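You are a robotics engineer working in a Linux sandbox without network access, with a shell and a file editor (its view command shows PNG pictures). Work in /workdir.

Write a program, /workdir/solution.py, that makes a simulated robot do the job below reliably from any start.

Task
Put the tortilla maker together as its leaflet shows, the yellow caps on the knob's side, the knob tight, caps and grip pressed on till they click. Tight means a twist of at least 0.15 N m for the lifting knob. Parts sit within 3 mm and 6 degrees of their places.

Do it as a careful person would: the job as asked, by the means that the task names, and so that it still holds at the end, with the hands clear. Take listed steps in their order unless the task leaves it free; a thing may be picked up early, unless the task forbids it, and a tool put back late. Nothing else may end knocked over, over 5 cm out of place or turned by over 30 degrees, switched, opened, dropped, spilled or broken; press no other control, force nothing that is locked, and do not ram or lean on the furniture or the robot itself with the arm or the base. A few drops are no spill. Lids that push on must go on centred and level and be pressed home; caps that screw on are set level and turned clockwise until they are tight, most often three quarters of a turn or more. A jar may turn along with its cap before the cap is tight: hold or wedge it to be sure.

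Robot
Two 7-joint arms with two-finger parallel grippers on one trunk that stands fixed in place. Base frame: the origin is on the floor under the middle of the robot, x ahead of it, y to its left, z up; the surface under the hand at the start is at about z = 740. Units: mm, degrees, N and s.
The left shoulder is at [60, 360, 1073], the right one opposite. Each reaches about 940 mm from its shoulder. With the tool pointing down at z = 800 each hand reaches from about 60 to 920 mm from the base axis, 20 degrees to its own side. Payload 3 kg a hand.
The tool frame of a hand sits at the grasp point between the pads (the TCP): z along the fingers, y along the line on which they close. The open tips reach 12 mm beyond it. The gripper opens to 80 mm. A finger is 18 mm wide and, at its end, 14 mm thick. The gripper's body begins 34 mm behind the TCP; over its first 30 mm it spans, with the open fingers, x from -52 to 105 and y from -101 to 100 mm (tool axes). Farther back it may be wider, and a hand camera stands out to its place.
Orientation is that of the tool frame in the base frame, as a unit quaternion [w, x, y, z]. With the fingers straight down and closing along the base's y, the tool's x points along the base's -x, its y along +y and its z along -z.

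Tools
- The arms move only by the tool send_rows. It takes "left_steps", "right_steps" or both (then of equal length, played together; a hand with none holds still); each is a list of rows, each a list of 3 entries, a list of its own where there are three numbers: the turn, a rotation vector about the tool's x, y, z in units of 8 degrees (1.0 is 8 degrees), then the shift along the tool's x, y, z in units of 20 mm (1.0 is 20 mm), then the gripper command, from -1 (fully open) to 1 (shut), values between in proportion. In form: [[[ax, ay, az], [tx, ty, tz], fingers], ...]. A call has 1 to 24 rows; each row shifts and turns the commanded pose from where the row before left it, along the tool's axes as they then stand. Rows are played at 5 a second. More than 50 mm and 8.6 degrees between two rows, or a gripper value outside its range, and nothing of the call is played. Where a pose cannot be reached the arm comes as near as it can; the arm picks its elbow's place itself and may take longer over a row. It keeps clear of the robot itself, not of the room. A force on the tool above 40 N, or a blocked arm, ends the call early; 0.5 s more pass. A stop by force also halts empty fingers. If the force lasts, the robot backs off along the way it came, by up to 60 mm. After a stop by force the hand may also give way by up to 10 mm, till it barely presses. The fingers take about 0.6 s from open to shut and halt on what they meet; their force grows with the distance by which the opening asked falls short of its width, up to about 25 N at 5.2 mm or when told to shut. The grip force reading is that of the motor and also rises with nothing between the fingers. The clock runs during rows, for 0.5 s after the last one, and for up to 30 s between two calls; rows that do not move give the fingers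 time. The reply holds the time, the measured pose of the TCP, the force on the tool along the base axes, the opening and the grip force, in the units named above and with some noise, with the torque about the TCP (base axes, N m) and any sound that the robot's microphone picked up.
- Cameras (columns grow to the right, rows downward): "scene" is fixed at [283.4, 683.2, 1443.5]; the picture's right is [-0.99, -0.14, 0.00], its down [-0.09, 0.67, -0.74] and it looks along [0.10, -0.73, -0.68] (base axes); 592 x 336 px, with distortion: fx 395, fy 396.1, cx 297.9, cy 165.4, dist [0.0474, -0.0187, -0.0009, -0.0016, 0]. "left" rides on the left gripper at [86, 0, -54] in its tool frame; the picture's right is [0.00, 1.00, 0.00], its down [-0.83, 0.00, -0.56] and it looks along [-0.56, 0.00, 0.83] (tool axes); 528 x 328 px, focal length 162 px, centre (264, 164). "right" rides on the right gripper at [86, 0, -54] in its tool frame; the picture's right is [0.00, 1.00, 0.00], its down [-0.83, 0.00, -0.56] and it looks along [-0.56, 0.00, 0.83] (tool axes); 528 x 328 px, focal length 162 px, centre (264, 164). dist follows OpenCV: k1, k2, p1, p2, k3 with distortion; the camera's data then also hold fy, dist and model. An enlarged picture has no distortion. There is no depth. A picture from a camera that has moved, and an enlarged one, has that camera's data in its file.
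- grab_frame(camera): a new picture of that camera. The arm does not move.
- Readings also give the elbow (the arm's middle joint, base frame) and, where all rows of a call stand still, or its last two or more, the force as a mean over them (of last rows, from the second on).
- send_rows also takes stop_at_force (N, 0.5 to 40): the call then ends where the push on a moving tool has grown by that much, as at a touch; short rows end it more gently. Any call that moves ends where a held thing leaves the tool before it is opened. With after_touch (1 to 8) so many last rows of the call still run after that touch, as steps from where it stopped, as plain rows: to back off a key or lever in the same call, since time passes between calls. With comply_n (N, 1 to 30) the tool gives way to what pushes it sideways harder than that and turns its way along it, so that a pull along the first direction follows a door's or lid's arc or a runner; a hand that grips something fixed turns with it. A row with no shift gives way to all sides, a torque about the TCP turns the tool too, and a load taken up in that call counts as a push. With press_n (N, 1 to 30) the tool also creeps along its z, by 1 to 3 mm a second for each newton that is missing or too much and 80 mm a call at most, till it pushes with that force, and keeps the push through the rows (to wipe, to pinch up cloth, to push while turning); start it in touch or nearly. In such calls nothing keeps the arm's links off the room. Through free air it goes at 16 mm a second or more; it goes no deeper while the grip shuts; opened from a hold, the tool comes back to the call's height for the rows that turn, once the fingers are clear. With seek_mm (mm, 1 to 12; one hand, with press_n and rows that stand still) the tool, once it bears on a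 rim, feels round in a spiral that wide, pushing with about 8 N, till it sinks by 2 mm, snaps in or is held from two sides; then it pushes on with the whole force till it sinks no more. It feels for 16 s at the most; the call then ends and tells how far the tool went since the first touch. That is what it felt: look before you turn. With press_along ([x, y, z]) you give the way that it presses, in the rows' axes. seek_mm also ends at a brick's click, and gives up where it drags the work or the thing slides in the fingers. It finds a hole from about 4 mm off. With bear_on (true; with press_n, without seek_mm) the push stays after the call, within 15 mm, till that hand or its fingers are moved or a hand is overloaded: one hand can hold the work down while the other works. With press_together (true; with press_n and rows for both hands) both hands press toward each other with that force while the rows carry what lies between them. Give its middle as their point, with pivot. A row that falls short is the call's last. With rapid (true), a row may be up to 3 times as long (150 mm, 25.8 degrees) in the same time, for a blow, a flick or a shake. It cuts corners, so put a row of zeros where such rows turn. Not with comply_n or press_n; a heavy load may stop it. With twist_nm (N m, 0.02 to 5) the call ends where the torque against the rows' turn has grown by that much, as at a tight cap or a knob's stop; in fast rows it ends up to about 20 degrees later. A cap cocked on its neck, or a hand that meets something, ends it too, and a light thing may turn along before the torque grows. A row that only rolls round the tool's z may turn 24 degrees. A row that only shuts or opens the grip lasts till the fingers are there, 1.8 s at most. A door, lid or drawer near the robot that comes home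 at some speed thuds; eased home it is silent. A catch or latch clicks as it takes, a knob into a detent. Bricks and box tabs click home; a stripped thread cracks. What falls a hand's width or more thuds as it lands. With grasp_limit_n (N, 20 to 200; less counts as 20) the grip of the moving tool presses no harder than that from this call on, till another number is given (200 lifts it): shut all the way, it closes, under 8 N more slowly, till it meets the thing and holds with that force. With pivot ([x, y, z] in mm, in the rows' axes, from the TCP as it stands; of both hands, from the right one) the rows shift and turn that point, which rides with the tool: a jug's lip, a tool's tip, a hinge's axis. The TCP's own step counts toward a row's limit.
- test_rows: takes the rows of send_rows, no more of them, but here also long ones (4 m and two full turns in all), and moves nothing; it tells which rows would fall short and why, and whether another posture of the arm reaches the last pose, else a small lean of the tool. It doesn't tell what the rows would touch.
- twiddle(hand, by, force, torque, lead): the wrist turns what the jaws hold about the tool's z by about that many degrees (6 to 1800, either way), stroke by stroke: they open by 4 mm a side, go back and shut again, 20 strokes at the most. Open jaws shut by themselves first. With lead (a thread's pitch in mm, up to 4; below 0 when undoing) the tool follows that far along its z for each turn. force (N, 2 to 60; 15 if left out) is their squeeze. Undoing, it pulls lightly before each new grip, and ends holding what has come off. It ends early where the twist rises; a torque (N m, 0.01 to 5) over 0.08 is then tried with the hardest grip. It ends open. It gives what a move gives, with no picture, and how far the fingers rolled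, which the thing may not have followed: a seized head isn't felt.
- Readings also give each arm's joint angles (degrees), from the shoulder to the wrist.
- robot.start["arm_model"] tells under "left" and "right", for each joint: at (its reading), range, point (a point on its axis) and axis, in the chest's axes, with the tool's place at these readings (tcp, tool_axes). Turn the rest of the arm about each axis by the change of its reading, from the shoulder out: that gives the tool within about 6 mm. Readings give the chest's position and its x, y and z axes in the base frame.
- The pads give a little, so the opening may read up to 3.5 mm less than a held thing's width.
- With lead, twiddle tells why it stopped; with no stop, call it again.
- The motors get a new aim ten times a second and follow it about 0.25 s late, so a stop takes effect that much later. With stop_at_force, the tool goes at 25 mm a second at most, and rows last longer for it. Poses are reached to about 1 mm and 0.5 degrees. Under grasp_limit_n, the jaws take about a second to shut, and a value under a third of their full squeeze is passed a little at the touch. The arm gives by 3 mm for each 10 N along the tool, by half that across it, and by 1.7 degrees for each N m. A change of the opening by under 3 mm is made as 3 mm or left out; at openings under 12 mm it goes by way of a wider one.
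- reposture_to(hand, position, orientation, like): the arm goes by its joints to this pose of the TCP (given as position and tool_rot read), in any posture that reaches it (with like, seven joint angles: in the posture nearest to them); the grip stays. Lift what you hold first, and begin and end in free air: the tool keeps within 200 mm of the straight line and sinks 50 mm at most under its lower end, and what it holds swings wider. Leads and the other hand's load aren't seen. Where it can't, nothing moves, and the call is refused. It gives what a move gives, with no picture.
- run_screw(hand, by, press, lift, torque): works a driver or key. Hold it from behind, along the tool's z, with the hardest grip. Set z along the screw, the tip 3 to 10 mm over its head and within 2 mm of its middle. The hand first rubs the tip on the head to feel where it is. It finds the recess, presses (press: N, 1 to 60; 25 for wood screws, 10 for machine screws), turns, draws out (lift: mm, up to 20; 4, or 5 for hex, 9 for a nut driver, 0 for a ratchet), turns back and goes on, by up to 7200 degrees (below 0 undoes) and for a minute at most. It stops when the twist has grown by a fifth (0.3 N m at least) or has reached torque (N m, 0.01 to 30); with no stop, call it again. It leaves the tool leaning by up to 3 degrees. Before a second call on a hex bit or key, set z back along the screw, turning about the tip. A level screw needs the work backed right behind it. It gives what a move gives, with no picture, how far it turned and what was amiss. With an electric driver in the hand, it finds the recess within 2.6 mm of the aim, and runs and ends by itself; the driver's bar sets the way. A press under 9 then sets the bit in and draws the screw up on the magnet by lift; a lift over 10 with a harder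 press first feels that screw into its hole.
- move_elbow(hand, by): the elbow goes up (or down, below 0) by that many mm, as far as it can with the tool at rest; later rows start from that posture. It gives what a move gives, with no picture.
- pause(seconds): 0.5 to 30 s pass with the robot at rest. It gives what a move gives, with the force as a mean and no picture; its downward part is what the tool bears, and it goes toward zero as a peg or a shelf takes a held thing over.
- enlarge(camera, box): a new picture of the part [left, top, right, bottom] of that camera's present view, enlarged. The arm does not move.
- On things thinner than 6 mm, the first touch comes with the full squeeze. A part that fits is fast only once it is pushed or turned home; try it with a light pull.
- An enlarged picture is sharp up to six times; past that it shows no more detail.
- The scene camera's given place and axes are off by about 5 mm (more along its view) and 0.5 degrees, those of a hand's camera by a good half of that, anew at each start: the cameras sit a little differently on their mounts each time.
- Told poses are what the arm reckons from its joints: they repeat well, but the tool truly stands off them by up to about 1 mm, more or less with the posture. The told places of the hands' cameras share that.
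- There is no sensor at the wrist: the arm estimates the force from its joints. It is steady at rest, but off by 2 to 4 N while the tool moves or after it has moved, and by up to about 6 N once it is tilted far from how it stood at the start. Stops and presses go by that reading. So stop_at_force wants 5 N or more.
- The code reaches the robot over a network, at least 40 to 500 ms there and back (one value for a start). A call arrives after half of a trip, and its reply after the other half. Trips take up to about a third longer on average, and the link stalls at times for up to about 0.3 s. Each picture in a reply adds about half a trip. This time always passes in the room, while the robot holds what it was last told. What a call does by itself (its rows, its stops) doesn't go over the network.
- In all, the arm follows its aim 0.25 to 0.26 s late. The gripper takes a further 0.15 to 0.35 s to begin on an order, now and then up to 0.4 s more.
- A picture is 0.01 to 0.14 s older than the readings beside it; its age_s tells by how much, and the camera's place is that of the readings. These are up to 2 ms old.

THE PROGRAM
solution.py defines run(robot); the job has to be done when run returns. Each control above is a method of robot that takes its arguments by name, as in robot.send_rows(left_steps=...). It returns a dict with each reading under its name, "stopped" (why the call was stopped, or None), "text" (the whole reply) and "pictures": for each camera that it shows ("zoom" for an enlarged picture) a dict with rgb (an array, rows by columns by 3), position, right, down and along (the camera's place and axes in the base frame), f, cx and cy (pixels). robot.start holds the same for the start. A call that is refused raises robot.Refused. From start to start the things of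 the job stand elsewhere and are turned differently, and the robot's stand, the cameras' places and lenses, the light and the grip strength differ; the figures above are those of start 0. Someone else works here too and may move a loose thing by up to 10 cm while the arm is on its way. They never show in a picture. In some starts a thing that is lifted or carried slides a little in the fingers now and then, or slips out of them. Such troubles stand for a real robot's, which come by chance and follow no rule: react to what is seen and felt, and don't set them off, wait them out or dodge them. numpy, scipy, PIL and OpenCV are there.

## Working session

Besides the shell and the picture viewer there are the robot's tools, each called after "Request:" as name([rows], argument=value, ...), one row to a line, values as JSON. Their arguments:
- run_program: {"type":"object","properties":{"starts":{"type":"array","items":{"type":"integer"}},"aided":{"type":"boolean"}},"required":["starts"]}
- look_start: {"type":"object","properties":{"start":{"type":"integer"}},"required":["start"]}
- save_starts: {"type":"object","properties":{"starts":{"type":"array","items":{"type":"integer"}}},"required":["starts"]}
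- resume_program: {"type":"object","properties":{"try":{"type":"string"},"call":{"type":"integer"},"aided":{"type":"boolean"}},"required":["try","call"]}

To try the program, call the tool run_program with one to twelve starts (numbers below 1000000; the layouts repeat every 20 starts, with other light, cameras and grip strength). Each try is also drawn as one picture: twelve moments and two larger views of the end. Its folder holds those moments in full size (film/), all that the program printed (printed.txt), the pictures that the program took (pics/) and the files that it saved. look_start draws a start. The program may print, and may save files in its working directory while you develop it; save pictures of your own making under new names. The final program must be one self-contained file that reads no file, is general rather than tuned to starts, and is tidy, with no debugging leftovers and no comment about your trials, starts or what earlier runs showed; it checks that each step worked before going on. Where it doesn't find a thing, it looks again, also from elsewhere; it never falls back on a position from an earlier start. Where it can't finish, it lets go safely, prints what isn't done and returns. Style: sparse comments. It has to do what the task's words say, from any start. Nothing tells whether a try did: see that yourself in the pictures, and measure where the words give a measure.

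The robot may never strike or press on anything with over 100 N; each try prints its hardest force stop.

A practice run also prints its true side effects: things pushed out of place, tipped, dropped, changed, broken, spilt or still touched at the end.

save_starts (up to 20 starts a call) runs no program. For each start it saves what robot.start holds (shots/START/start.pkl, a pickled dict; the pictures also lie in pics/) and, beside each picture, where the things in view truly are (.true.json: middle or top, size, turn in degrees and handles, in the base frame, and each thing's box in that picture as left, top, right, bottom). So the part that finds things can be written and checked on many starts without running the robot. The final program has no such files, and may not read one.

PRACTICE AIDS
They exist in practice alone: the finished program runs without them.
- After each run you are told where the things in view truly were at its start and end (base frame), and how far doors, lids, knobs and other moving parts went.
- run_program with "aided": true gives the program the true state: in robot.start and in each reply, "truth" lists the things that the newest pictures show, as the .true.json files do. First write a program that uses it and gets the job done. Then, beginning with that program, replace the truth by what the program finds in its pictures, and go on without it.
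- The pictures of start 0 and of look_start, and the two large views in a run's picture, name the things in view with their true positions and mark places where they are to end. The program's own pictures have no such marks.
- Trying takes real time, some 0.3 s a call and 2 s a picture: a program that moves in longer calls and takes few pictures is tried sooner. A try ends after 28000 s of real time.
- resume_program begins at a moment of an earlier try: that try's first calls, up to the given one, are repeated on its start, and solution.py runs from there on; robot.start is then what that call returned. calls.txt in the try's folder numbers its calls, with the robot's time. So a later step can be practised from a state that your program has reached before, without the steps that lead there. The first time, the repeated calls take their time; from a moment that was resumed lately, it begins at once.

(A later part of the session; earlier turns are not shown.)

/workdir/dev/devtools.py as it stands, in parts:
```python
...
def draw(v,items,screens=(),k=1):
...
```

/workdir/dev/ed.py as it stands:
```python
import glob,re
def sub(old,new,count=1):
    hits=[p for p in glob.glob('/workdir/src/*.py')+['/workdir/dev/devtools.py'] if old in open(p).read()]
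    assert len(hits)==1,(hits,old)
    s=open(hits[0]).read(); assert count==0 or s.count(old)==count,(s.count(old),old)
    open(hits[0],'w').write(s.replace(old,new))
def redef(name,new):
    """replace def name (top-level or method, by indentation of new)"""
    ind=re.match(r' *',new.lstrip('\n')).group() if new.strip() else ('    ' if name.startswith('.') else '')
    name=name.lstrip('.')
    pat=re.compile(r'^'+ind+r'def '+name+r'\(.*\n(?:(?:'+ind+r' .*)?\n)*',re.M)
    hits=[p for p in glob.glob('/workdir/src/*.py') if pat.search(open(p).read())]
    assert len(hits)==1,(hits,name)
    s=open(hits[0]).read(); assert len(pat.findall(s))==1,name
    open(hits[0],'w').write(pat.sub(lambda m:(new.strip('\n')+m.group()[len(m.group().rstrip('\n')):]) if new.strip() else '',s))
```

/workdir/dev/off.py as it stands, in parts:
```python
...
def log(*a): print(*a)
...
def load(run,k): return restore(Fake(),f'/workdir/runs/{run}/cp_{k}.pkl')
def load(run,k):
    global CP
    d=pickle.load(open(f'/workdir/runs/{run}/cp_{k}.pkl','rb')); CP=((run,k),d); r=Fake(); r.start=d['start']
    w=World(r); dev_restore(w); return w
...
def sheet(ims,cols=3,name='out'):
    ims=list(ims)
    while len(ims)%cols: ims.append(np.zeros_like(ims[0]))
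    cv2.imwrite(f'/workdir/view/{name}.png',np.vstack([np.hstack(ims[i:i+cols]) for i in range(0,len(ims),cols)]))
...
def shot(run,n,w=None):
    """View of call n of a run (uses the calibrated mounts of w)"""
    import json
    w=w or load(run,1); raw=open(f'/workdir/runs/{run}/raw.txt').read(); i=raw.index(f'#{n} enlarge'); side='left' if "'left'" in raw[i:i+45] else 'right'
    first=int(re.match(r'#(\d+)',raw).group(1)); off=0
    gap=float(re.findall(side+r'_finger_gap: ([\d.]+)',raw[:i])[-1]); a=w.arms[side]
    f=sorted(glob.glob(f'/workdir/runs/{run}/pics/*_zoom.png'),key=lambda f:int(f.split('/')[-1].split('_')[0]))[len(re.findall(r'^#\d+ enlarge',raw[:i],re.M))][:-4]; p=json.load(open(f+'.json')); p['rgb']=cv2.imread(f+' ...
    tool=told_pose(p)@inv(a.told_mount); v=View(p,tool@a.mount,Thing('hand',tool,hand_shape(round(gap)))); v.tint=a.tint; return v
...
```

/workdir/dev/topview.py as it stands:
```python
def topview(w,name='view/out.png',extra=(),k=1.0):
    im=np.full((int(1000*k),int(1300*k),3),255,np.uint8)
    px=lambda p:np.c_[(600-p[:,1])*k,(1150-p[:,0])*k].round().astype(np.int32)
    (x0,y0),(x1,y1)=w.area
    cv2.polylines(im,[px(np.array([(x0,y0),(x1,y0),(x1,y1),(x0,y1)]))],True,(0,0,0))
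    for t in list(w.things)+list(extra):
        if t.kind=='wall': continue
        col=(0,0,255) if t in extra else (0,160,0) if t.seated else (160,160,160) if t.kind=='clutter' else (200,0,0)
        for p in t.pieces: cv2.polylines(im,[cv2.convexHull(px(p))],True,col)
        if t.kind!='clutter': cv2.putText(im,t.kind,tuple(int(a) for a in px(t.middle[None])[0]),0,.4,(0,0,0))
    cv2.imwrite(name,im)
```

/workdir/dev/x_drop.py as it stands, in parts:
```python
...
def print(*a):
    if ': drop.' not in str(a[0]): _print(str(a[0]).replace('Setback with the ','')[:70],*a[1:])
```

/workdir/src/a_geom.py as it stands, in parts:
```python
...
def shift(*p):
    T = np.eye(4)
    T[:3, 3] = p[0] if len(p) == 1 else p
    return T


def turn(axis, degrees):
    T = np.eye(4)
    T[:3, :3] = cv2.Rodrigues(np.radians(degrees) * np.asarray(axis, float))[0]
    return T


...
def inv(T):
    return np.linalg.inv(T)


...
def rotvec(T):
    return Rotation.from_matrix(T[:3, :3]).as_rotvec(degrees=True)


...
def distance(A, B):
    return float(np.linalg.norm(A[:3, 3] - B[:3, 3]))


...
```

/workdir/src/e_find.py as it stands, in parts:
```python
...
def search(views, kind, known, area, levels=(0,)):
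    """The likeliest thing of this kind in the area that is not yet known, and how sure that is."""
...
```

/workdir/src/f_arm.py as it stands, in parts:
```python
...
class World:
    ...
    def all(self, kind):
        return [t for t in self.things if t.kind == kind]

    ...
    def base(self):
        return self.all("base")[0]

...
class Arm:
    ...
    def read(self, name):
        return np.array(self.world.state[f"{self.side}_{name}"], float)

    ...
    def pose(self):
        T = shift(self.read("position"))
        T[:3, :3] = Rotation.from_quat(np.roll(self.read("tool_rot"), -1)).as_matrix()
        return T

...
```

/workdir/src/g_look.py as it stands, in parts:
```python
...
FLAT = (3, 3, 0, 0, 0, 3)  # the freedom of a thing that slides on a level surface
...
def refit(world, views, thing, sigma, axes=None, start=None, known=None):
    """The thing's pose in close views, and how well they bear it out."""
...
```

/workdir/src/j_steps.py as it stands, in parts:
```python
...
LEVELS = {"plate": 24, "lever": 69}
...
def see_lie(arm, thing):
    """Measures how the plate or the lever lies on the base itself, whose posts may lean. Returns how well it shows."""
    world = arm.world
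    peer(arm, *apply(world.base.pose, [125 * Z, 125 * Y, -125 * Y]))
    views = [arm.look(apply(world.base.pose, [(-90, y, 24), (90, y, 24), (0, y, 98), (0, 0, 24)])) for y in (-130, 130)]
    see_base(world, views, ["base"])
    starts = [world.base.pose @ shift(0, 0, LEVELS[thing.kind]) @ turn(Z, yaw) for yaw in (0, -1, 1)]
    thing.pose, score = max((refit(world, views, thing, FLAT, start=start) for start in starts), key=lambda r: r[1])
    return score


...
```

```bash
cd /workdir && cat src/f_arm.py
```

```text
# ---------------------------------------------------------------- an arm

class World:
    """The link to the robot, its newest readings and the things that it knows of."""

    def __init__(self, robot):
        self.robot = robot
        self.state = dict(robot.start)
        self.things = []
        self.area = None
        self.heights = [TABLE]  # of the base's underside, as measured so far
        self.sways = itertools.cycle((0, 30, -25))  # each survey looks from other places
        self.heard = ""
        self.misses = []  # the arms and poses of grasps and pushes that came to nothing
        self.last_held = {}  # for each kind of part, where it was last in the fingers
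        self.arms = {side: Arm(self, side) for side in HANDS}

    def call(self, control, **arguments):
        reply = getattr(self.robot, control)(**arguments)
        self.state.update(reply)
        self.heard += reply["text"]
        for arm in (arm for arm in self.arms.values() if arm.held):
            self.last_held[arm.held.kind] = arm.pose @ arm.hold
            if arm.gap < 2.5:
                thing, arm.held = arm.held, None
                thing.pose = self.last_held[thing.kind]
                arm.aim = arm.pose
                if min(t.clearance(thing.points) for t in self.assembly) > 0:
                    self.forget(thing)
                raise Failed(f"the {thing.kind} slipped out of the fingers")
        return reply

    def play(self, paths, **options):
        """Sends each arm through its poses. Returns why it stopped early, if it did."""
        for first in range(0, max(map(len, paths.values())), 24):
            steps = {arm.side + "_steps": arm.rows(path[first:first + 24]) for arm, path in paths.items()}
            stopped = self.call("send_rows", **steps, **options)["stopped"]
            if stopped or "press_n" in options:
                for arm in paths:
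                    arm.aim = arm.pose
                return stopped
        return None

    def forget(self, thing):
        """Leaves the thing as a mere obstacle, to be sought anew in the next survey."""
        self.things[self.things.index(thing)] = Thing("clutter", thing.pose, thing.shape)

    def repeats(self, arm, T):
        """How often this arm has been at about this pose in vain."""
        return sum(arm is other and distance(T, U) < 30 and angle(T, U) < 25 for other, U in self.misses)

    def all(self, kind):
        return [t for t in self.things if t.kind == kind]

    def around(self, ignore=()):
        held = [arm.held for arm in self.arms.values()]
        return [t for t in self.things if t not in held and t not in ignore]

    def loose(self, kind):
        return [t for t in self.all(kind) if not t.seated]

    @property
    def base(self):
        return self.all("base")[0]

    @property
    def assembly(self):
        return [self.base] + [t for t in self.things if t.seated]

    def carry(self, move):
        for thing in self.assembly:
            thing.pose = move @ thing.pose

    def clearance(self, points, radii=0.0, ignore=()):
        centre = points.mean(0)
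        reach = (np.linalg.norm(points - centre, axis=1) + radii).max() + 40
        close = [t for t in self.around(ignore) if t.is_within(reach, centre)]
        return min([40, float((points[:, 2] - radii).min()) - TABLE] + [t.clearance(points, radii) for t in close])


class Arm:
    def __init__(self, world, side):
        self.world, self.side = world, side
        start = world.state
        self.chain = Chain(start["arm_model"][side], frame(start["chest position"], start["chest axes"]))
        self.aim = self.pose
        self.opening = 80.0
        self.held = self.hold = self.origin = self.entry = self.tint = None
        self.told_mount = self.mount = inv(self.pose) @ told_pose(start["pictures"][side])
        self.wide, self.pad_shots = start["pictures"][side], []
        self.home = pinch((450, 370 * SIDE[side], TABLE + 460))
        self.home_joints = self.chain.solve(self.home)[0]

    def read(self, name):
        return np.array(self.world.state[f"{self.side}_{name}"], float)

    @property
    def pose(self):
        T = shift(self.read("position"))
        T[:3, :3] = Rotation.from_quat(np.roll(self.read("tool_rot"), -1)).as_matrix()
        return T

    @property
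    def gap(self):
        return float(self.read("finger_gap"))

    @property
    def other(self):
        return self.world.arms[OTHER[self.side]]

    @property
    def is_parked(self):
        return distance(self.aim, self.home) < 30

    def rows(self, path):
        rows = []
        for T in path:
            step, self.aim = inv(self.aim) @ T, T
            rows.append([(rotvec(step) / 8).tolist(), (step[:3, 3] / 20).tolist(), 1 - self.opening / 40])
        return rows

    def path(self, T, speed):
        count = max(distance(self.aim, T) / (speed / 5), angle(self.aim, T) / 7, 1)
        return between(self.aim, T, int(np.ceil(count)))

    def line(self, T, speed=150, **options):
        return self.world.play({self: self.path(T, speed)}, **options)

    def go(self, T, speed=150, **options):
        """A straight move that must not meet anything."""
        stopped = self.line(T, speed, **options)
        if stopped or distance(self.pose, T) > 8 or angle(self.pose, T) > 4:
            self.aim = self.pose
            raise Failed(f"the {self.side} arm did not arrive ({stopped})")

    def rest(self):
        return self.world.play({self: [self.aim]})

    def fingers(self, opening):
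        if opening != self.opening:
            self.opening = float(opening)
            if self.rest():  # a stop halts the fingers too
                self.rest()

    def bear(self, thing, entry=None):
        """Notes that the thing now moves with the hand. entry is the hand's pose at which it is clear of the work."""
        self.held, self.hold, self.entry, self.origin = thing, inv(self.aim) @ thing.pose, entry, thing.pose

    def links(self, q):
        """Balls that cover the wrist and the forearm."""
        T, elbow, wrist = self.chain.forward(q)
        centres = np.vstack([apply(T, [(0, 0, -150), (0, 0, -200), (0, 0, -250)]), np.linspace(wrist, elbow, 7)])
        return centres, np.array([48] * 3 + [72] * 6 + [105])

    def room(self, T):
        """How far the hand at T stays from everything on the table."""
        return self.world.clearance(apply(T, hand_shape(round(self.gap)).skin))

    def link_room(self, q):
        """How far the arm stays from the things and from the other arm."""
        return np.array([self.world.clearance(*self.links(q)), self.apart(q, self.other.read("joint angles"))])

    def effort(self, T, opening, ignore=(), beside=None):
        """How awkward and how tight the pose is; infinite where it can't be taken."""
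        def tightness(points, radii):
            room = self.world.clearance(points, radii, ignore)
            return 3 / room if room > 0.8 else np.inf

        pieces = hand_shape(round(opening)).pieces
        cost = tightness(apply(T, np.vstack(pieces[:6])), 0)
        q, awkward = self.chain.solve(T, passes=1) if np.isfinite(cost) else (None, 0)
        apart = 0 if q is None else self.apart(q, self.other.home_joints if beside is None else beside)
        if apart < 15:
            return np.inf
        centres, sizes = self.links(q)
        cost += tightness(apply(T, np.vstack(pieces[6:])), 2) + tightness(centres, sizes + 10)
        return cost + awkward + max(0, -SIDE[self.side] * T[1, 3]) / 200 + 30 / (apart - 10) - 1

    def apart(self, q, other_q):
        """The room between the two arms."""
        tools, balls = [], []
        for arm, joints in ((self, q), (self.other, other_q)):
            tools.append(Thing("hand", arm.chain.forward(joints)[0], hand_shape(30)))
            balls.append(arm.links(joints))
        (a, ra), (b, rb) = balls
        return min((np.linalg.norm(a[:, None] - b, axis=2) - ra[:, None] - rb).min(), tools[0].clearance(b, rb),
                   tools[1].clearance(a, ra), tools[0].clearance(tools[1].points[::3]))

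    def is_free(self, q0, q1, margin=14):
        """Whether the way between two postures, swung or straight, is clear. The links need no more room than they have now."""
        count = int(np.ceil(np.abs(q1 - q0).max() / 2.5)) + 1
        straight = np.linspace(*(self.chain.forward(q)[0][:3, 3] for q in (q0, q1)), count)
        needed = np.minimum(self.link_room(self.read("joint angles")) - 5, margin)
        for q, point in zip(np.linspace(q0, q1, count), straight):
            swung = self.chain.forward(q)[0]
            for T in (swung, shift(point - swung[:3, 3]) @ swung):
                if self.room(T) < margin or self.held and self.world.clearance(apply(T @ self.hold, self.held.shape.skin)) < margin:
                    return False
            if (self.link_room(q) < needed).any():
                return False
        return True

    def lifted(self, T, height):
        """A pose above T, drawn away from the shoulder, the wall and the table's edge where they are close."""
        out = (T[:3, 3] - self.chain.shoulder) * (1, 1, 0)
        way = unit(out) * np.clip(370 - np.linalg.norm(out), 0, height) + height * Z
        if self.world.area is not None:
            inward = np.clip(self.world.area[0] + (90, 110) - T[:2, 3], 0, (2 * height, height / 2))
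            way[:2] = max(way[0], inward[0]), way[1] + inward[1]
        return shift(way) @ T

    def perches(self, T, q):
        """The poses in free air that a straight move reaches from T, with their distances and postures."""
        def reached(pose, margin):
            there = self.chain.solve(pose, q)[0]
            free = there is not None and self.is_free(there, there) and self.is_free(q, there, margin)
            return [(distance(pose, T), pose, there)] if free else []

        found = [(0, T, q)] if self.is_free(q, q) else []
        for height in (25, 50, 80, 120, 170, 230):
            found += reached(self.lifted(T, height), 3) or reached(raised(T, height), -np.inf)
        for x, size in itertools.product((-1, 1), (25, 50)) if not self.other.is_parked else ():
            found += reached(shift(x * size, SIDE[self.side] * size, size) @ T, 3)
        return found

    def route(self, T):
        """The pose to rise to, the postures to swing through, and the pose from which to come down to T."""
        goal = self.chain.solve(T)[0]
        if goal is None:
            raise Failed(f"a place is out of the {self.side} arm's reach")
        aside = lambda q, x, y: [self.chain.solve(shift(x, y * SIDE[self.side], 0) @ self.chain.forward(q)[0], q)[0]]
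        detours = (lambda a, b: [], lambda a, b: aside((a + b) / 2, -80, 0), lambda a, b: aside(b, -30, 150),
                   lambda a, b: aside(a, -30, 150), lambda a, b: [np.r_[self.home_joints[:6], (a[6] + b[6]) / 2]])
        starts = self.perches(self.aim, self.read("joint angles"))
        if not starts:
            return self.lifted(self.aim, 40), None, None
        options = itertools.product(range(len(detours)), starts, self.perches(T, goal))
        length = lambda k, start, end: 25 * k * (k + 2) + start[0] + end[0] + max(start[0], end[0])
        for k, (_, first, a), (_, last, b) in sorted(options, key=lambda option: length(*option)):
            stops = detours[k](a, b) + [b]
            if stops[0] is not None and all(self.is_free(*leg) for leg in zip([a] + stops, stops)):
                return first, stops, last
        raise Failed(f"no free way for the {self.side} arm")

    def travel(self, T):
        for _ in range(4):
            first, stops, last = self.route(T)
            if first is self.aim:
                break
            self.go(first)
        else:
            raise Failed(f"no free way for the {self.side} arm")
        for q in stops[:-1]:
            self.swing(self.chain.forward(q)[0], q)
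        self.swing(last, stops[-1])
        if last is not T:
            self.go(T, 100)

    def swing(self, T, q):
        quaternion = np.roll(Rotation.from_matrix(T[:3, :3]).as_quat(), 1)
        try:
            stopped = self.world.call("reposture_to", hand=self.side, position=T[:3, 3].tolist(),
                                      orientation=quaternion.tolist(), like=q.tolist())["stopped"]
        except self.world.robot.Refused:
            now, start, path = self.read("joint angles"), self.aim, []
            for pose in [self.chain.forward(p)[0] for p in np.linspace(now, q, 12)[1:-1]] + [T]:
                path += self.path(pose, 150)
                self.aim = pose
            self.aim = start
            stopped = self.world.play({self: path})
        self.aim = T
        if stopped or distance(self.pose, T) > 8 or angle(self.pose, T) > 4:
            self.aim = self.pose
            raise Failed(f"the {self.side} arm did not arrive ({stopped})")

    def park(self):
        if not self.is_parked:
            self.travel(self.home)

    def picture(self, points=None, box=None):
        """The camera's picture, enlarged to a box or to what holds the points (tool frame)."""
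        size = np.array(self.wide["rgb"].shape[1::-1])
        if box is None:
            uv = np.clip(View(self.wide, self.mount).project(points), 0, size)
            half = size / 2 * np.clip(((np.ptp(uv, axis=0) + 12) / size).max(), 1 / 6, 1)
            middle = np.clip((uv.min(0) + uv.max(0)) / 2, half, size - half)
            box = np.r_[middle - half, middle + half] / np.tile(size, 2)
        pixels = [int(round(v)) for v in np.tile(size, 2) * box]
        return self.world.robot.enlarge(camera=self.side, box=pixels)["pictures"]["zoom"]

    def look(self, points=None, box=None):
        """A view of the points (base frame), or of a share of the whole picture."""
        picture = self.picture(None if points is None else apply(inv(self.pose), points), box)
        tool = told_pose(picture) @ inv(self.told_mount)
        view = View(picture, tool @ self.mount, Thing("hand", tool, hand_shape(round(self.gap))))
        view.tint = self.tint
        return view

    def calibrate(self):
        """Finds where the camera truly sits on the hand, from the finger pads at two openings."""
        self.mount, self.pad_shots = self.told_mount, []
        for opening in (80, 26):
            self.fingers(opening)
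            pads = pad_shape(self.gap)
            if not self.pad_shots:
                view = View(self.picture([(0, -70, -10), (0, 70, -10), (0, 0, 25)]), self.mount)
                moves = moves_about(self.mount, span(8, 1), span(8, 1), span(15, 1.5), 0, 0, 0)
                fits = [fit([view], pads, move, (3, 3, 3, 0, 0, 1), (1.5, 1, 0.5), axes=self.mount)
                        for move in moves[np.argsort(-sweep([view], pads, np.eye(4), moves, 0.6))[:40]]]
                self.mount = inv(max(fits, key=lambda r: r[1])[0]) @ self.mount
            halves = np.array_split(pads.edges[:, :3], 2)
            self.pad_shots += [(View(self.picture(half), self.mount), pads) for half in halves]
        self.fit_mount()

    def fit_mount(self, views=(), thing=None):
        """Fits the camera's place to the pads, and its aim to views of one thing from several sides."""
        shots = self.pad_shots + [(view, thing.shape) for view in views]

        def placed(view, v):
            in_tool = inv(view.hand.pose) @ thing.pose @ motion(v[6:]) if view.hand else np.eye(4)
            return view.pose @ inv(self.mount @ motion(v)) @ in_tool

        x, sigma = np.zeros(12), np.array([3, 3, 3, 0.5, 0.5, 0.5, 9, 9, 9, 0.01, 0.01, 3])
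        for reach in (1.2, 0.8, 0.5, 0.3, 0.25):
            traces = [{**t, "weight": t["weight"] * (0.1 if view.hand else 1)} for view, shape in shots
                      for t in trace_all([view], shape, placed(view, x), reach * (5 if view.hand else 1))]
            x = robust_step(lambda v: np.concatenate([misses([t], placed(t["view"], v)) for t in traces]), x, sigma, traces)
        score = np.mean([support([view], pads, placed(view, x), tolerance=0.2) for view, pads in self.pad_shots])
        log("mount", self.side, x, score, thing and (thing.pose @ motion(x[6:]))[:3, 3], [round(support([v], thing.shape, placed(v, x)), 2) for v in views])  # DEV
        if score < 0.6:
            raise Failed(f"the {self.side} camera does not show its fingers")
        self.mount = self.mount @ motion(x)
```

```bash
cd /workdir && grep -n "^8[6-8][0-9]" runs/059_start243/calls.txt | cut -c1-100 | tail -24; cat > /tmp/a.py <<'E'
exec(open('dev/off.py').read())
run='059_start243'
w=load(run,18)
vs=[shot(run,n,w) for n in (884,885)]
lever=w.all('lever')[0]
ims=[draw(v,[(lever.shape,lever.pose),(w.base.shape,w.base.pose)],[],2) for v in vs]+[draw(v,[],[],2) for v in vs]
sheet(ims,2)
E
python3 /tmp/a.py
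```

```text
865:865 1091.8 s send_rows
866:866 1091.9 s enlarge
867:867 1098.7 s reposture_to
868:868 1099.5 s send_rows
869:869 1099.6 s enlarge
870:870 1099.8 s enlarge
871:871 1101.5 s send_rows
872:872 1105.3 s reposture_to
873:873 1106.5 s send_rows
874:874 1108.1 s send_rows
875:875 1109.4 s send_rows
876:876 1110.2 s send_rows
877:877 1111.0 s send_rows
878:878 1111.9 s send_rows
879:879 1113.4 s send_rows
880:880 1114.6 s send_rows
881:881 1115.7 s send_rows
882:882 1119.5 s reposture_to
883:883 1120.3 s send_rows
884:884 1120.5 s enlarge
885:885 1120.7 s enlarge
886:886 1121.8 s send_rows
887:887 1122.6 s send_rows
888:888 1125.0 s reposture_to
```

View /workdir/view/out.png

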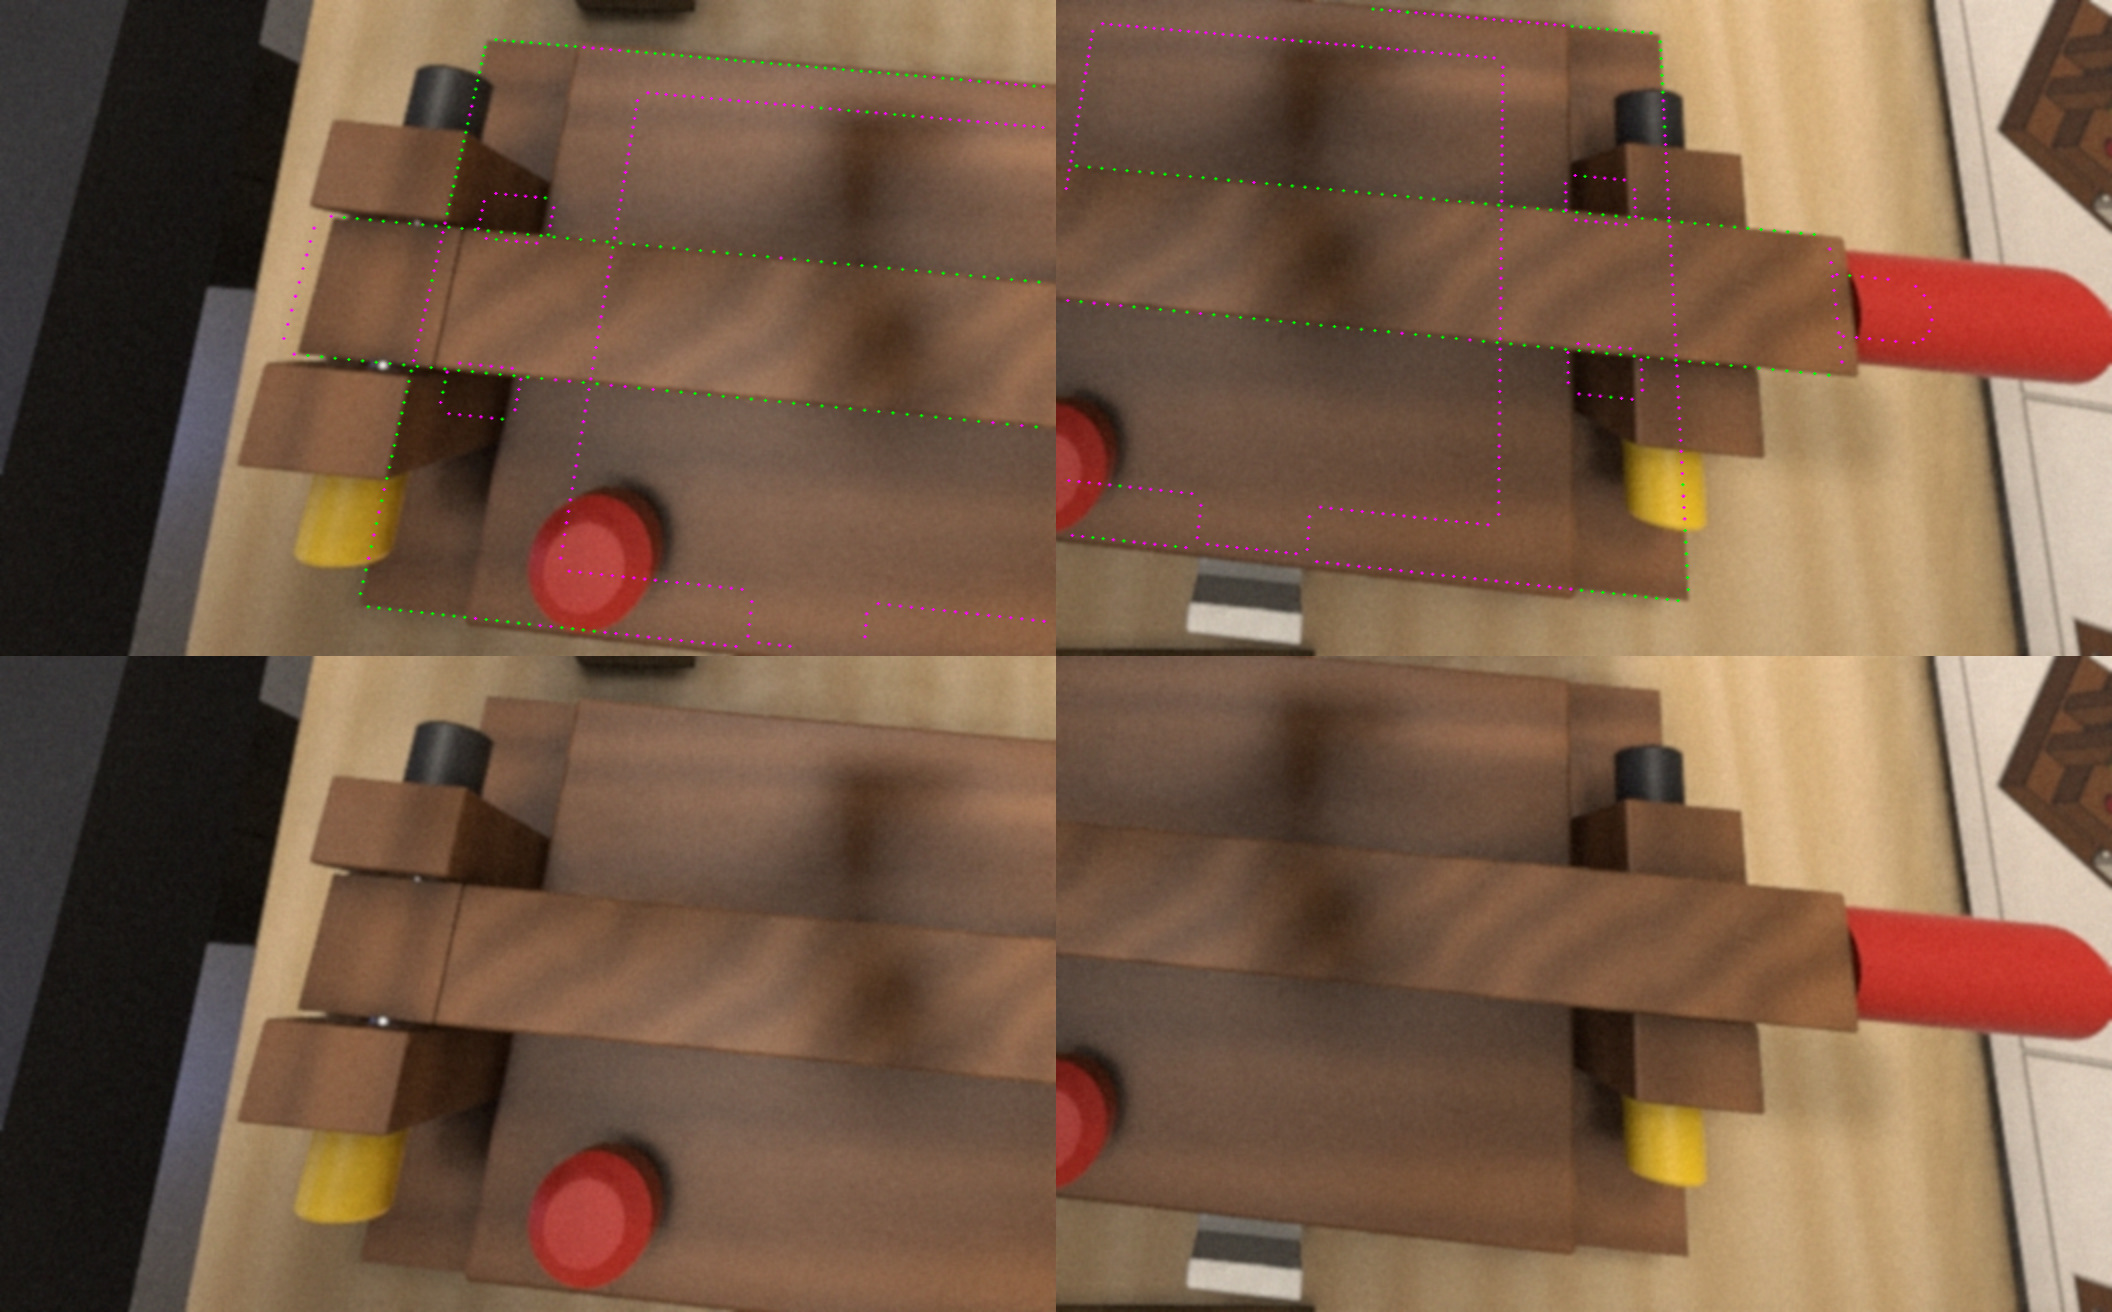

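```bash
cd /workdir && cat > /tmp/a.py <<'E'
exec(open('dev/off.py').read())
import re
for run in ['059_start243','059_start245','059_start248','059_start249']:
    L=open(f'runs/{run}/log.txt').read()
    for cp,kind in ((12,'plate'),(18,'lever')):
        n=int(re.search(r'\[(\d+) [^\]]*\] CHECKPOINT %d\n'%cp,L).group(1))
        w=load(run,cp)
        vs=[shot(run,m,w) for m in (n-1,n)]
        thing=w.all(kind)[0]
        for along in (0,-3.5,3.5):
            T,s=max((refit(w,vs,thing,FLAT,start=w.base.pose@shift(0,along,LEVELS[kind])@turn(Z,yaw)) for yaw in (0,-1,1)),key=lambda r:r[1])
            print(run,kind,along,round(s,3),(inv(w.base.pose)@T)[:3,3].round(2),round(rotvec(inv(w.base.pose)@T)[2],2))
E
time python3 /tmp/a.py
```

```text
059_start243 plate 0 0.772 [-0.13  0.11 24.  ] -0.27
059_start243 plate -3.5 0.767 [-0.17 -2.02 24.  ] -0.25
059_start243 plate 3.5 0.775 [-0.13  0.14 24.  ] -0.26
059_start243 lever 0 0.816 [ 0.14 -0.02 69.  ] 0.02
059_start243 lever -3.5 0.821 [ 0.13 -3.74 69.  ] 0.03
059_start243 lever 3.5 0.871 [ 0.16  3.65 69.  ] 0.01
059_start245 plate 0 0.78 [ 0.01  0.16 24.  ] -0.04
059_start245 plate -3.5 0.777 [ 0.01  0.15 24.  ] -0.03
059_start245 plate 3.5 0.78 [ 0.01  0.16 24.  ] -0.04
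059_start245 lever 0 0.939 [-0.8  -0.12 69.  ] -0.13
059_start245 lever -3.5 0.939 [-0.8  -0.14 69.  ] -0.13
059_start245 lever 3.5 0.931 [-0.8   0.43 69.  ] -0.13
059_start248 plate 0 0.811 [-0.06  0.23 24.  ] 0.05
059_start248 plate -3.5 0.824 [-0.06 -0.34 24.  ] 0.06
059_start248 plate 3.5 0.808 [-0.06  0.24 24.  ] 0.06
059_start248 lever 0 0.987 [ 0.01 -0.47 69.  ] -0.01
059_start248 lever -3.5 0.987 [ 0.01 -0.47 69.  ] -0.01
059_start248 lever 3.5 0.91 [ 0.01  3.43 69.  ] -0.01
059_start249 plate 0 0.764 [-0.07 -0.   24.  ] -0.7
059_start249 plate -3.5 0.744 [ 0.04 -0.19 24.  ] -0.61
059_start249 plate 3.5 0.827 [ 0.36  0.4  24.  ] -0.4
059_start249 lever 0 0.994 [-0.81  0.5  69.  ] -0.22
059_start249 lever -3.5 0.904 [-0.82 -3.69 69.  ] -0.22
059_start249 lever 3.5 0.994 [-0.81  0.51 69.  ] -0.22
real	0m4.310s
user	0m4.263s
sys	0m0.072s
```

```bash
cd /workdir && cat > /tmp/e.py <<'E'
from ed import *
sub('''    starts = [world.base.pose @ shift(0, 0, LEVELS[thing.kind]) @ turn(Z, yaw) for yaw in (0, -1, 1)]
    thing.pose, score = max((refit(world, views, thing, FLAT, start=start) for start in starts), key=lambda r: r[1])
''','''    seat = world.base.pose @ shift(LEVELS[thing.kind] * Z)
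    starts = [seat @ shift(along * Y) @ turn(Z, yaw) for along in (0, -3.5, 3.5) for yaw in (0, -1, 1)]
    fits = [refit(world, views, thing, FLAT, start=start) for start in starts]
    thing.pose, score = max(fits, key=lambda r: r[1] - 0.006 * distance(r[0], seat))
''')
E
PYTHONPATH=dev python3 /tmp/e.py; for d in runs/*/; do n=$(grep -c "\] blind" $d/log.txt 2>/dev/null); if [ "${n:-0}" -gt 0 ]; then echo $d $n $(grep -c "FAILED\|Setback" $d/log.txt); fi; done; grep -n "pin\|CHECKPOINT\|blind\|midway\|FAIL" runs/059_start245/log.txt | cut -c1-210 | sed -n 9,80p
```

```text
runs/041_start103/ 1 8
runs/041_start118/ 7 1
runs/042_start105/ 4 0
runs/042_start123/ 2 9
runs/043_start123/ 2 0
runs/044_start138/ 4 2
runs/044_start143/ 2 0
runs/048_start217/ 2 1
runs/049_start223/ 4 6
runs/059_start245/ 4 4
98:[318 450s r686] CHECKPOINT 8
113:[359 501s r763] CHECKPOINT 9
119:[378 522s r794] take pin right [ 491.85 -251.99  754.5 ] 4.76 [  0. 180.   0.]
120:[384 534s r803] inspect pin [(0.91, 183)] [-0.33 -1.08  0.  ] 0.36
124:[396 548s r820] align pin daim [ 0.61  6.95 -0.28] 0.16 hold [ 6.4  -0.03  6.07] base [634.5  -62.75 738.56] [ 0.   -0.   87.92]
126:[401 551s r824] align pin daim [ 0.46 -0.47  0.01] 0.22 hold [ 6.29 -0.    6.08] base [634.72 -62.83 738.56] [-0.    0.   88.07]
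132:[413 561s r840] midway 0.49 [-0.39 -0.    0.27]
144:[441 584s r891] check pin 0.92 [-0.88  0.36 -0.25] [ 0.07  0.5  -0.08]
145:[441 584s r891] CHECKPOINT 10
162:[606 802s r1260] CHECKPOINT 11
168:[625 824s r1290] CHECKPOINT 12
178:[659 868s r1348] CHECKPOINT 13
188:[692 907s r1400] take pin right [ 531.07 -244.15  754.5 ] 11.63 [  -0. -170.   -0.]
189:[698 917s r1408] inspect pin [(0.81, 186)] [-0.57 -0.55  0.  ] 0.40
192:[704 924s r1414] blind 0.94 0.94 0.15
193:[711 934s r1433] blind 0.93 0.92 0.56
195:[711 934s r1433] align pin daim [0.7  6.09 1.25] 0.05 hold [ 3.36 -0.02  7.98] base [634.3  -61.67 738.56] [ 0.    0.   88.06]
196:[716 937s r1437] blind 0.89 0.88 0.51
198:[716 937s r1438] align pin daim [ 0.05 -0.09  0.01] 0.03 hold [ 3.4  -0.02  8.  ] base [634.35 -61.8  738.56] [ 0.    0.   88.05]
254:[791 998s r1613] FAILED Failed('the pin does not go through') 
259:    File "solution.py", line 2110, in fit_pin
260:      thread_pin(grasp.arm, pin, seat)
262:    File "solution.py", line 2083, in thread_pin
263:      raise Failed("the pin does not go through")
264:  <run_path>.Failed: the pin does not go through
266:[791 998s r1613] CHECKPOINT f791
267:[798 1007s r1627] blind 0.82 0.83 0.51
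275:[875 1090s r1711] take pin right [ 732.28 -266.75  746.51] 4.07 [  0. 180.   0.]
276:[882 1099s r1717] inspect pin [(0.67, 184)] [-0.93 -3.64 -1.13] 2.68
279:[888 1106s r1723]    weak fit fit_0888_233_pin 0.63
280:[889 1106s r1725]    weak fit fit_0889_235_pin 0.53
283:[897 1114s r1737] align pin daim [-0.43  7.14 -1.38] 1.27 hold [-4.26  0.08 11.86] base [634.66 -61.43 738.56] [ 0.    0.   87.92]
286:[903 1118s r1743] FAILED Failed('the pin has slid too far in the fingers') 
291:    File "solution.py", line 2109, in fit_pin
296:  <run_path>.Failed: the pin has slid too far in the fingers
298:[903 1118s r1743] CHECKPOINT f903
299:[910 1127s r1753]    weak fit fit_0910_249_pin 0.57
303:[971 1186s r1808] take pin right [ 732.72 -268.55  745.08] 4.77 [  0. 180.   0.]
304:[976 1195s r1815] inspect pin [(0.67, 183)] [-0.05 -0.25 -0.43] 0.87
307:[982 1202s r1821]    weak fit fit_0982_260_pin 0.62
308:[983 1202s r1823]    weak fit fit_0983_261_pin 0.57
309:[983 1202s r1823]    weak fit fit_0983_262_pin 0.53
310:[983 1202s r1823]    weak fit fit_0983_263_pin 0.54
312:[984 1206s r1827] FAILED Failed('the pin slipped out of the fingers') 
317:    File "solution.py", line 2107, in fit_pin
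318:      grasp, seat = fetch(world, Task("pin", [seat @ roll for roll in ROLLS], -100 * X, extra=unseen))
333:  <run_path>.Failed: the pin slipped out of the fingers
335:[984 1206s r1827] CHECKPOINT f984
337:[1039 1252s r1870] found ['pin'] pin [ 734.24 -242.62  743.92] 0.77
339:[1043 1260s r1880] take pin right [ 734.24 -242.62  743.92] 4.91 [  0. 180.   0.]
340:[1048 1269s r1887] inspect pin [(0.69, 184)] [-1.48  1.14 -0.67] 1.10
344:[1060 1281s r1901] align pin daim [ 0.76  8.46 -0.81] 0.26 hold [8.33 0.04 6.58] base [634.77 -60.83 738.56] [ 0.    0.   88.39]
346:[1065 1284s r1906] align pin daim [-0.1  -0.37 -0.1 ] 0.07 hold [ 8.31 -0.01  6.47] base [634.58 -61.27 738.56] [ 0.    0.   88.45]
353:[1079 1295s r1927] midway 0.29 [-1.13  0.02  0.79]
382:[1131 1336s r2042] check pin 0.93 [-1.56  0.19  0.67] [-0.04 -0.26  0.95]
383:[1131 1336s r2042] CHECKPOINT 14
406:[1197 1448s r2220] CHECKPOINT 15
430:[1263 1552s r2416] CHECKPOINT 16
435:[1278 1579s r2447] FAILED Failed("a place is out of the left arm's reach") 
456:[1278 1579s r2447] CHECKPOINT f1278
477:[1386 1710s r2648] CHECKPOINT 17
487:[1419 1752s r2701] CHECKPOINT 18
```

```bash
cd /workdir && sed -n 186,254p runs/059_start245/log.txt | cut -c1-175; sed -n 431,455p runs/059_start245/log.txt | cut -c1-150; ls runs/059_start245 | grep "fit_0882\|fit_0976\|fit_1048\|fit_0888\|fit_0716"
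```

```text
[680 896s r1380] closed 30.00 30.4 [-3.2  0.6  1.9]
[692 907s r1399] true_up lever 0.90 [-1.04 -0.28  0.  ] [ 0.14 -0.29  0.  ]
[692 907s r1400] take pin right [ 531.07 -244.15  754.5 ] 11.63 [  -0. -170.   -0.]
[698 917s r1408] inspect pin [(0.81, 186)] [-0.57 -0.55  0.  ] 0.40
[700 921s r1410] advance [ -0.88   4.25 -24.62] moved [ -1.1   4.1 -24.7] left -0.06 [-0.3 -0.4  1.4] False
[701 922s r1411] closed 16.80 30.0 [-0.8  0.3 -0.2]
[704 924s r1414] blind 0.94 0.94 0.15
[711 934s r1433] blind 0.93 0.92 0.56
[711 934s r1433] anchor [-0.92  0.    0.  ]
[711 934s r1433] align pin daim [0.7  6.09 1.25] 0.05 hold [ 3.36 -0.02  7.98] base [634.3  -61.67 738.56] [ 0.    0.   88.06]
[716 937s r1437] blind 0.89 0.88 0.51
[716 937s r1438] anchor [-0.73 -0.01  0.  ]
[716 937s r1438] align pin daim [ 0.05 -0.09  0.01] 0.03 hold [ 3.4  -0.02  8.  ] base [634.35 -61.8  738.56] [ 0.    0.   88.05]
[719 940s r1441] feed -87.00 0 head [-87.16  -0.07  -0.93] F [-1.81  0.14  0.3 ] False base [0.01 0.11 0.  ] 0.01
[721 942s r1444] feed -81.16 0 head [-81.39  -0.12   0.17] F [-2.33  0.82 -0.5 ] False base [ 0.14 -0.14  0.  ] 0.00
[722 944s r1449]   > send_rows stopped in row 3 (right hand): the force on the tool changed by as much as was asked;  now lies on the row's line, as far along as
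[723 944s r1450] feed -75.39 0 head [-79.64  -0.53   0.07] F [-3.26  1.79 -0.7 ] True base [-0.13  0.05  0.  ] 0.01
[725 945s r1454] feed -82.14 1 head [-81.69   0.77  -1.16] F [-1.26  1.76  2.2 ] False base [ 0.26 -0.05  0.  ] 0.01
[726 947s r1459]   > send_rows stopped in row 5 (right hand): the force on the tool changed by as much as was asked;  now lies on the row's line, as far along as
[727 947s r1460] feed -73.64 1 head [-80.06   0.75  -0.86] F [-2.63  0.71  0.  ] True base [ 0.07 -0.08  0.  ] 0.03
[729 948s r1464] feed -82.14 2 head [-81.32   0.23  -0.02] F [-0.11  0.3  -2.3 ] False base [ 0.33 -0.21  0.  ] 0.15
[730 950s r1468]   > send_rows stopped in row 4 (right hand): the force on the tool changed by as much as was asked;  now lies on the row's line, as far along as
[731 950s r1469] feed -73.64 2 head [-80.3   -0.79   0.18] F [-2.63  1.02 -1.5 ] True base [-0.01  0.36  0.  ] 0.13
[733 952s r1473] feed -82.14 3 head [-81.97   0.08   1.04] F [ 0.16  1.21 -1.1 ] False base [-0.09  0.03 -0.  ] 0.04
[734 953s r1478]   > send_rows stopped in row 5 (right hand): the force on the tool changed by as much as was asked;  now lies on the row's line, as far along as
[735 953s r1479] feed -73.64 3 head [-79.51   0.37   0.64] F [-2.22  0.43 -0.6 ] True base [-0.36 -0.21  0.  ] 0.01
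[737 955s r1484] feed -82.01 4 head [-81.48   0.62  -0.53] F [ 0.35  1.51 -1.1 ] False base [ 0.21 -0.3   0.  ] 0.01
[738 957s r1488]   > send_rows stopped in row 5 (right hand): the force on the tool changed by as much as was asked;  now lies on the row's line, as far along as
[739 957s r1489] feed -73.51 4 head [-80.22   0.09  -0.43] F [-2.02  0.74 -0.7 ] True base [-0.14  0.03  0.  ] 0.02
[741 958s r1493] feed -82.01 5 head [-81.43   0.16   0.28] F [-0.21  0.29 -0.7 ] False base [0.19 0.27 0.  ] 0.02
[742 960s r1498]   > send_rows stopped in row 4 (right hand): the force on the tool changed by as much as was asked;  now lies on the row's line, as far along as
[743 960s r1499] feed -73.51 5 head [-80.25  -0.01   0.28] F [-1.72  0.45 -0.5 ] True base [ 0.04 -0.37  0.  ] 0.01
[745 961s r1502] feed -82.01 6 head [-81.13   0.88  -0.37] F [ 0.39  0.21 -0.2 ] False base [0.02 0.18 0.  ] 0.03
[746 963s r1507]   > send_rows stopped in row 4 (right hand): the force on the tool changed by as much as was asked;  now lies on the row's line, as far along as
[747 963s r1508] feed -73.51 6 head [-80.67   0.38   0.04] F [-1.83  0.94  0.4 ] True base [0.23 0.14 0.  ] 0.00
[749 964s r1511] feed -82.01 7 head [-80.82   0.03  -0.07] F [-0.84  1.37  0.7 ] False base [-0.31 -0.2   0.  ] 0.07
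[750 966s r1516]   > send_rows stopped in row 5 (right hand): the force on the tool changed by as much as was asked;  now lies on the row's line, as far along as
[751 966s r1517] feed -73.51 7 head [-79.94  -0.87  -0.36] F [-2.84  1.21  0.  ] True base [0.01 0.52 0.  ] 0.01
[753 967s r1521] feed -82.01 8 head [-80.87   0.41   0.68] F [ 0.7   0.12 -0.6 ] False base [-0.77 -0.03 -0.  ] 0.12
[754 969s r1525]   > send_rows stopped in row 4 (right hand): the force on the tool changed by as much as was asked;  now lies on the row's line, as far along as
[755 969s r1526] feed -73.51 8 head [-80.29   0.9    0.38] F [-0.92  0.57 -1.8 ] True base [ 1.01 -0.1   0.  ] 0.16
[757 970s r1530] feed -82.01 9 head [-80.98   0.62  -0.66] F [0.2  0.11 0.2 ] False base [-0.33 -0.55  0.  ] 0.03
[758 972s r1535]   > send_rows stopped in row 4 (right hand): the force on the tool changed by as much as was asked;  now lies on the row's line, as far along as
[759 972s r1536] feed -73.51 9 head [-80.43  -0.69  -0.86] F [-2.03  1.03  0.8 ] True base [0.27 0.54 0.  ] 0.00
[761 973s r1540] feed -82.01 10 head [-81.25  -0.45   0.57] F [1.17 0.84 0.8 ] False base [-0.23 -0.05  0.  ] 0.03
[762 975s r1544]   > send_rows stopped in row 5 (right hand): the force on the tool changed by as much as was asked;  now lies on the row's line, as far along as
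[763 975s r1545] feed -73.51 10 head [-80.12  -0.02   0.17] F [-2.63  0.91 -0.5 ] True base [ 0.16 -0.31  0.  ] 0.06
[765 976s r1549] feed -82.01 11 head [-81.48   1.07   1.54] F [-0.82  0.57 -0.5 ] False base [-0.65  0.21  0.  ] 0.10
[766 978s r1554]   > send_rows stopped in row 4 (right hand): the force on the tool changed by as much as was asked;  now lies on the row's line, as far along as
[767 978s r1555] feed -73.51 11 head [-80.62   1.29   1.24] F [-1.84  1.14  0.4 ] True base [ 0.96 -0.33  0.  ] 0.30
[769 980s r1559] feed -82.01 12 head [-80.88  -1.05  -1.42] F [-1.11  0.37 -0.1 ] False base [-0.14  0.56 -0.  ] 0.21
[770 982s r1563]   > send_rows stopped in row 5 (right hand): the force on the tool changed by as much as was asked;  now lies on the row's line, as far along as
[771 982s r1564] feed -73.51 12 head [-80.13  -0.57  -1.22] F [-3.11  0.3   0.7 ] True base [-0.16 -0.41  0.  ] 0.03
[773 983s r1569] feed -82.01 13 head [-80.57   0.32   1.12] F [0.49 0.22 0.1 ] False base [-0.2   0.04  0.  ] 0.03
[774 985s r1573]   > send_rows stopped in row 4 (right hand): the force on the tool changed by as much as was asked;  now lies on the row's line, as far along as
[775 985s r1574] feed -73.51 13 head [-79.59  -0.24   0.82] F [-3.52  0.59  0.1 ] True base [-0.26 -0.16  0.  ] 0.10
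[777 986s r1578] feed -82.01 14 head [-81.95   0.73  -0.44] F [-1.   -0.03  0.5 ] False base [0.36 0.12 0.  ] 0.07
[778 988s r1583]   > send_rows stopped in row 5 (right hand): the force on the tool changed by as much as was asked;  now lies on the row's line, as far along as
[779 988s r1584] feed -73.51 14 head [-80.04   0.82  -0.44] F [-1.02  0.47  0.8 ] True base [ 0.59 -0.01  0.  ] 0.08
[781 990s r1588] feed -82.01 15 head [-81.72  -1.03  -0.74] F [ 0.18  0.61 -0.4 ] False base [0.04 0.2  0.  ] 0.01
[782 992s r1593]   > send_rows stopped in row 4 (right hand): the force on the tool changed by as much as was asked;  now lies on the row's line, as far along as
[783 992s r1594] feed -73.51 15 head [-79.88  -0.76   0.26] F [-1.84  1.35 -1.  ] True base [ 0.07 -0.36  0.  ] 0.04
[785 993s r1598] feed -82.01 16 head [-81.76   1.15   1.06] F [ 0.6   0.12 -1.1 ] False base [-0.08 -0.1   0.  ] 0.01
[786 995s r1602]   > send_rows stopped in row 5 (right hand): the force on the tool changed by as much as was asked;  now lies on the row's line, as far along as
[787 995s r1603] feed -73.51 16 head [-80.14   0.67   0.86] F [-2.28 -0.77 -0.2 ] True base [0.1  0.28 0.  ] 0.03
[789 996s r1607] feed -82.01 17 head [-80.61   0.26  -1.82] F [-1.32  0.76  0.4 ] False base [-0.36 -0.17 -0.  ] 0.05
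[790 998s r1612]   > send_rows stopped in row 5 (right hand): the force on the tool changed by as much as was asked;  now lies on the row's line, as far along as
[791 998s r1613] feed -73.51 17 head [-80.21   0.37  -1.92] F [-3.32  0.6  -0.2 ] True base [ 0.41 -0.21  0.  ] 0.06
[791 998s r1613] FAILED Failed('the pin does not go through') 
[1263 1552s r2420] take grip right [ 579.28 -271.08  758.5 ] 11.99 [-180.    0.    0.]
[1269 1566s r2431] inspect grip [(0.87, 137), (0.68, 144)] [-0.57 -0.79  0.  ] 0.51
[1271 1569s r2433] advance [ -0.   0. -25.] moved [ -0.1  -0.2 -24.9] left 0.10 [0.5 0.2 0.4] False
[1272 1571s r2434] closed 24.80 29.8 [ 0.5 -0.7  0.3]
[1278 1579s r2447] FAILED Failed("a place is out of the left arm's reach") 
  Traceback (most recent call last):
    File "solution.py", line 2376, in persist
      step(world, *arguments)
      ~~~~^^^^^^^^^^^^^^^^^^^
    File "solution.py", line 2304, in fit_grip
      push_fit(world, "grip", shift(0, 125, 80) @ turn(Z, 90), (lever, (0, 149, 11), (0, 149, 80)), lever, (0, -118, 11))
      ~~~~~~~~^^^^^^^^^^^^^^^^^^^^^^^^^^^^^^^^^^^^^^^^^^^^^^^^^^^^^^^^^^^^^^^^^^^^^^^^^^^^^^^^^^^^^^^^^^^^^^^^^^^^^^^^^^^
    File "solution.py", line 2266, in push_fit
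      prop(arm.other, apply(mate.pose, back), -inward)
      ~~~~^^^^^^^^^^^^^^^^^^^^^^^^^^^^^^^^^^^^^^^^^^^^
    File "solution.py", line 2216, in prop
      arm.travel(shift(-12 * direction) @ T)
      ~~~~~~~~~~^^^^^^^^^^^^^^^^^^^^^^^^^^^^
    File "solution.py", line 1177, in travel
      first, stops, last = self.route(T)
                           ~~~~~~~~~~^^^
    File "solution.py", line 1160, in route
      raise Failed(f"a place is out of the {self.side} arm's reach")
  <run_path>.Failed: a place is out of the left arm's reach
  
fit_0716_175_pin.jpg
fit_0716_176_pin.jpg
fit_0716_177_pin.jpg
fit_0716_178_base.jpg
fit_0716_179_tall .jpg
fit_0882_232_pin.jpg
fit_0888_233_pin.jpg
fit_0976_259_pin.jpg
fit_1048_270_pin.jpg
```

```bash
cd /workdir && python3 - <<'E'
import cv2,numpy as np
ims=[cv2.resize(cv2.imread(f'runs/059_start245/{n}.jpg'),None,fx=1,fy=1) for n in ('fit_0716_175_pin','fit_0882_232_pin','fit_0888_233_pin','fit_0976_259_pin','fit_1048_270_pin')]
print([i.shape for i in ims])
E
cat > /tmp/a.py <<'E'
exec(open('dev/off.py').read())
run='059_start245'
w=load(run,13)
vs=[shot(run,n,w) for n in (704,715,882,888,976,1048)]
sheet([draw(v,[],[],1) for v in vs],3)
E
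python3 /tmp/a.py
```

```text
[(328, 1056, 3), (328, 528, 3), (328, 528, 3), (328, 528, 3), (328, 528, 3)]
```

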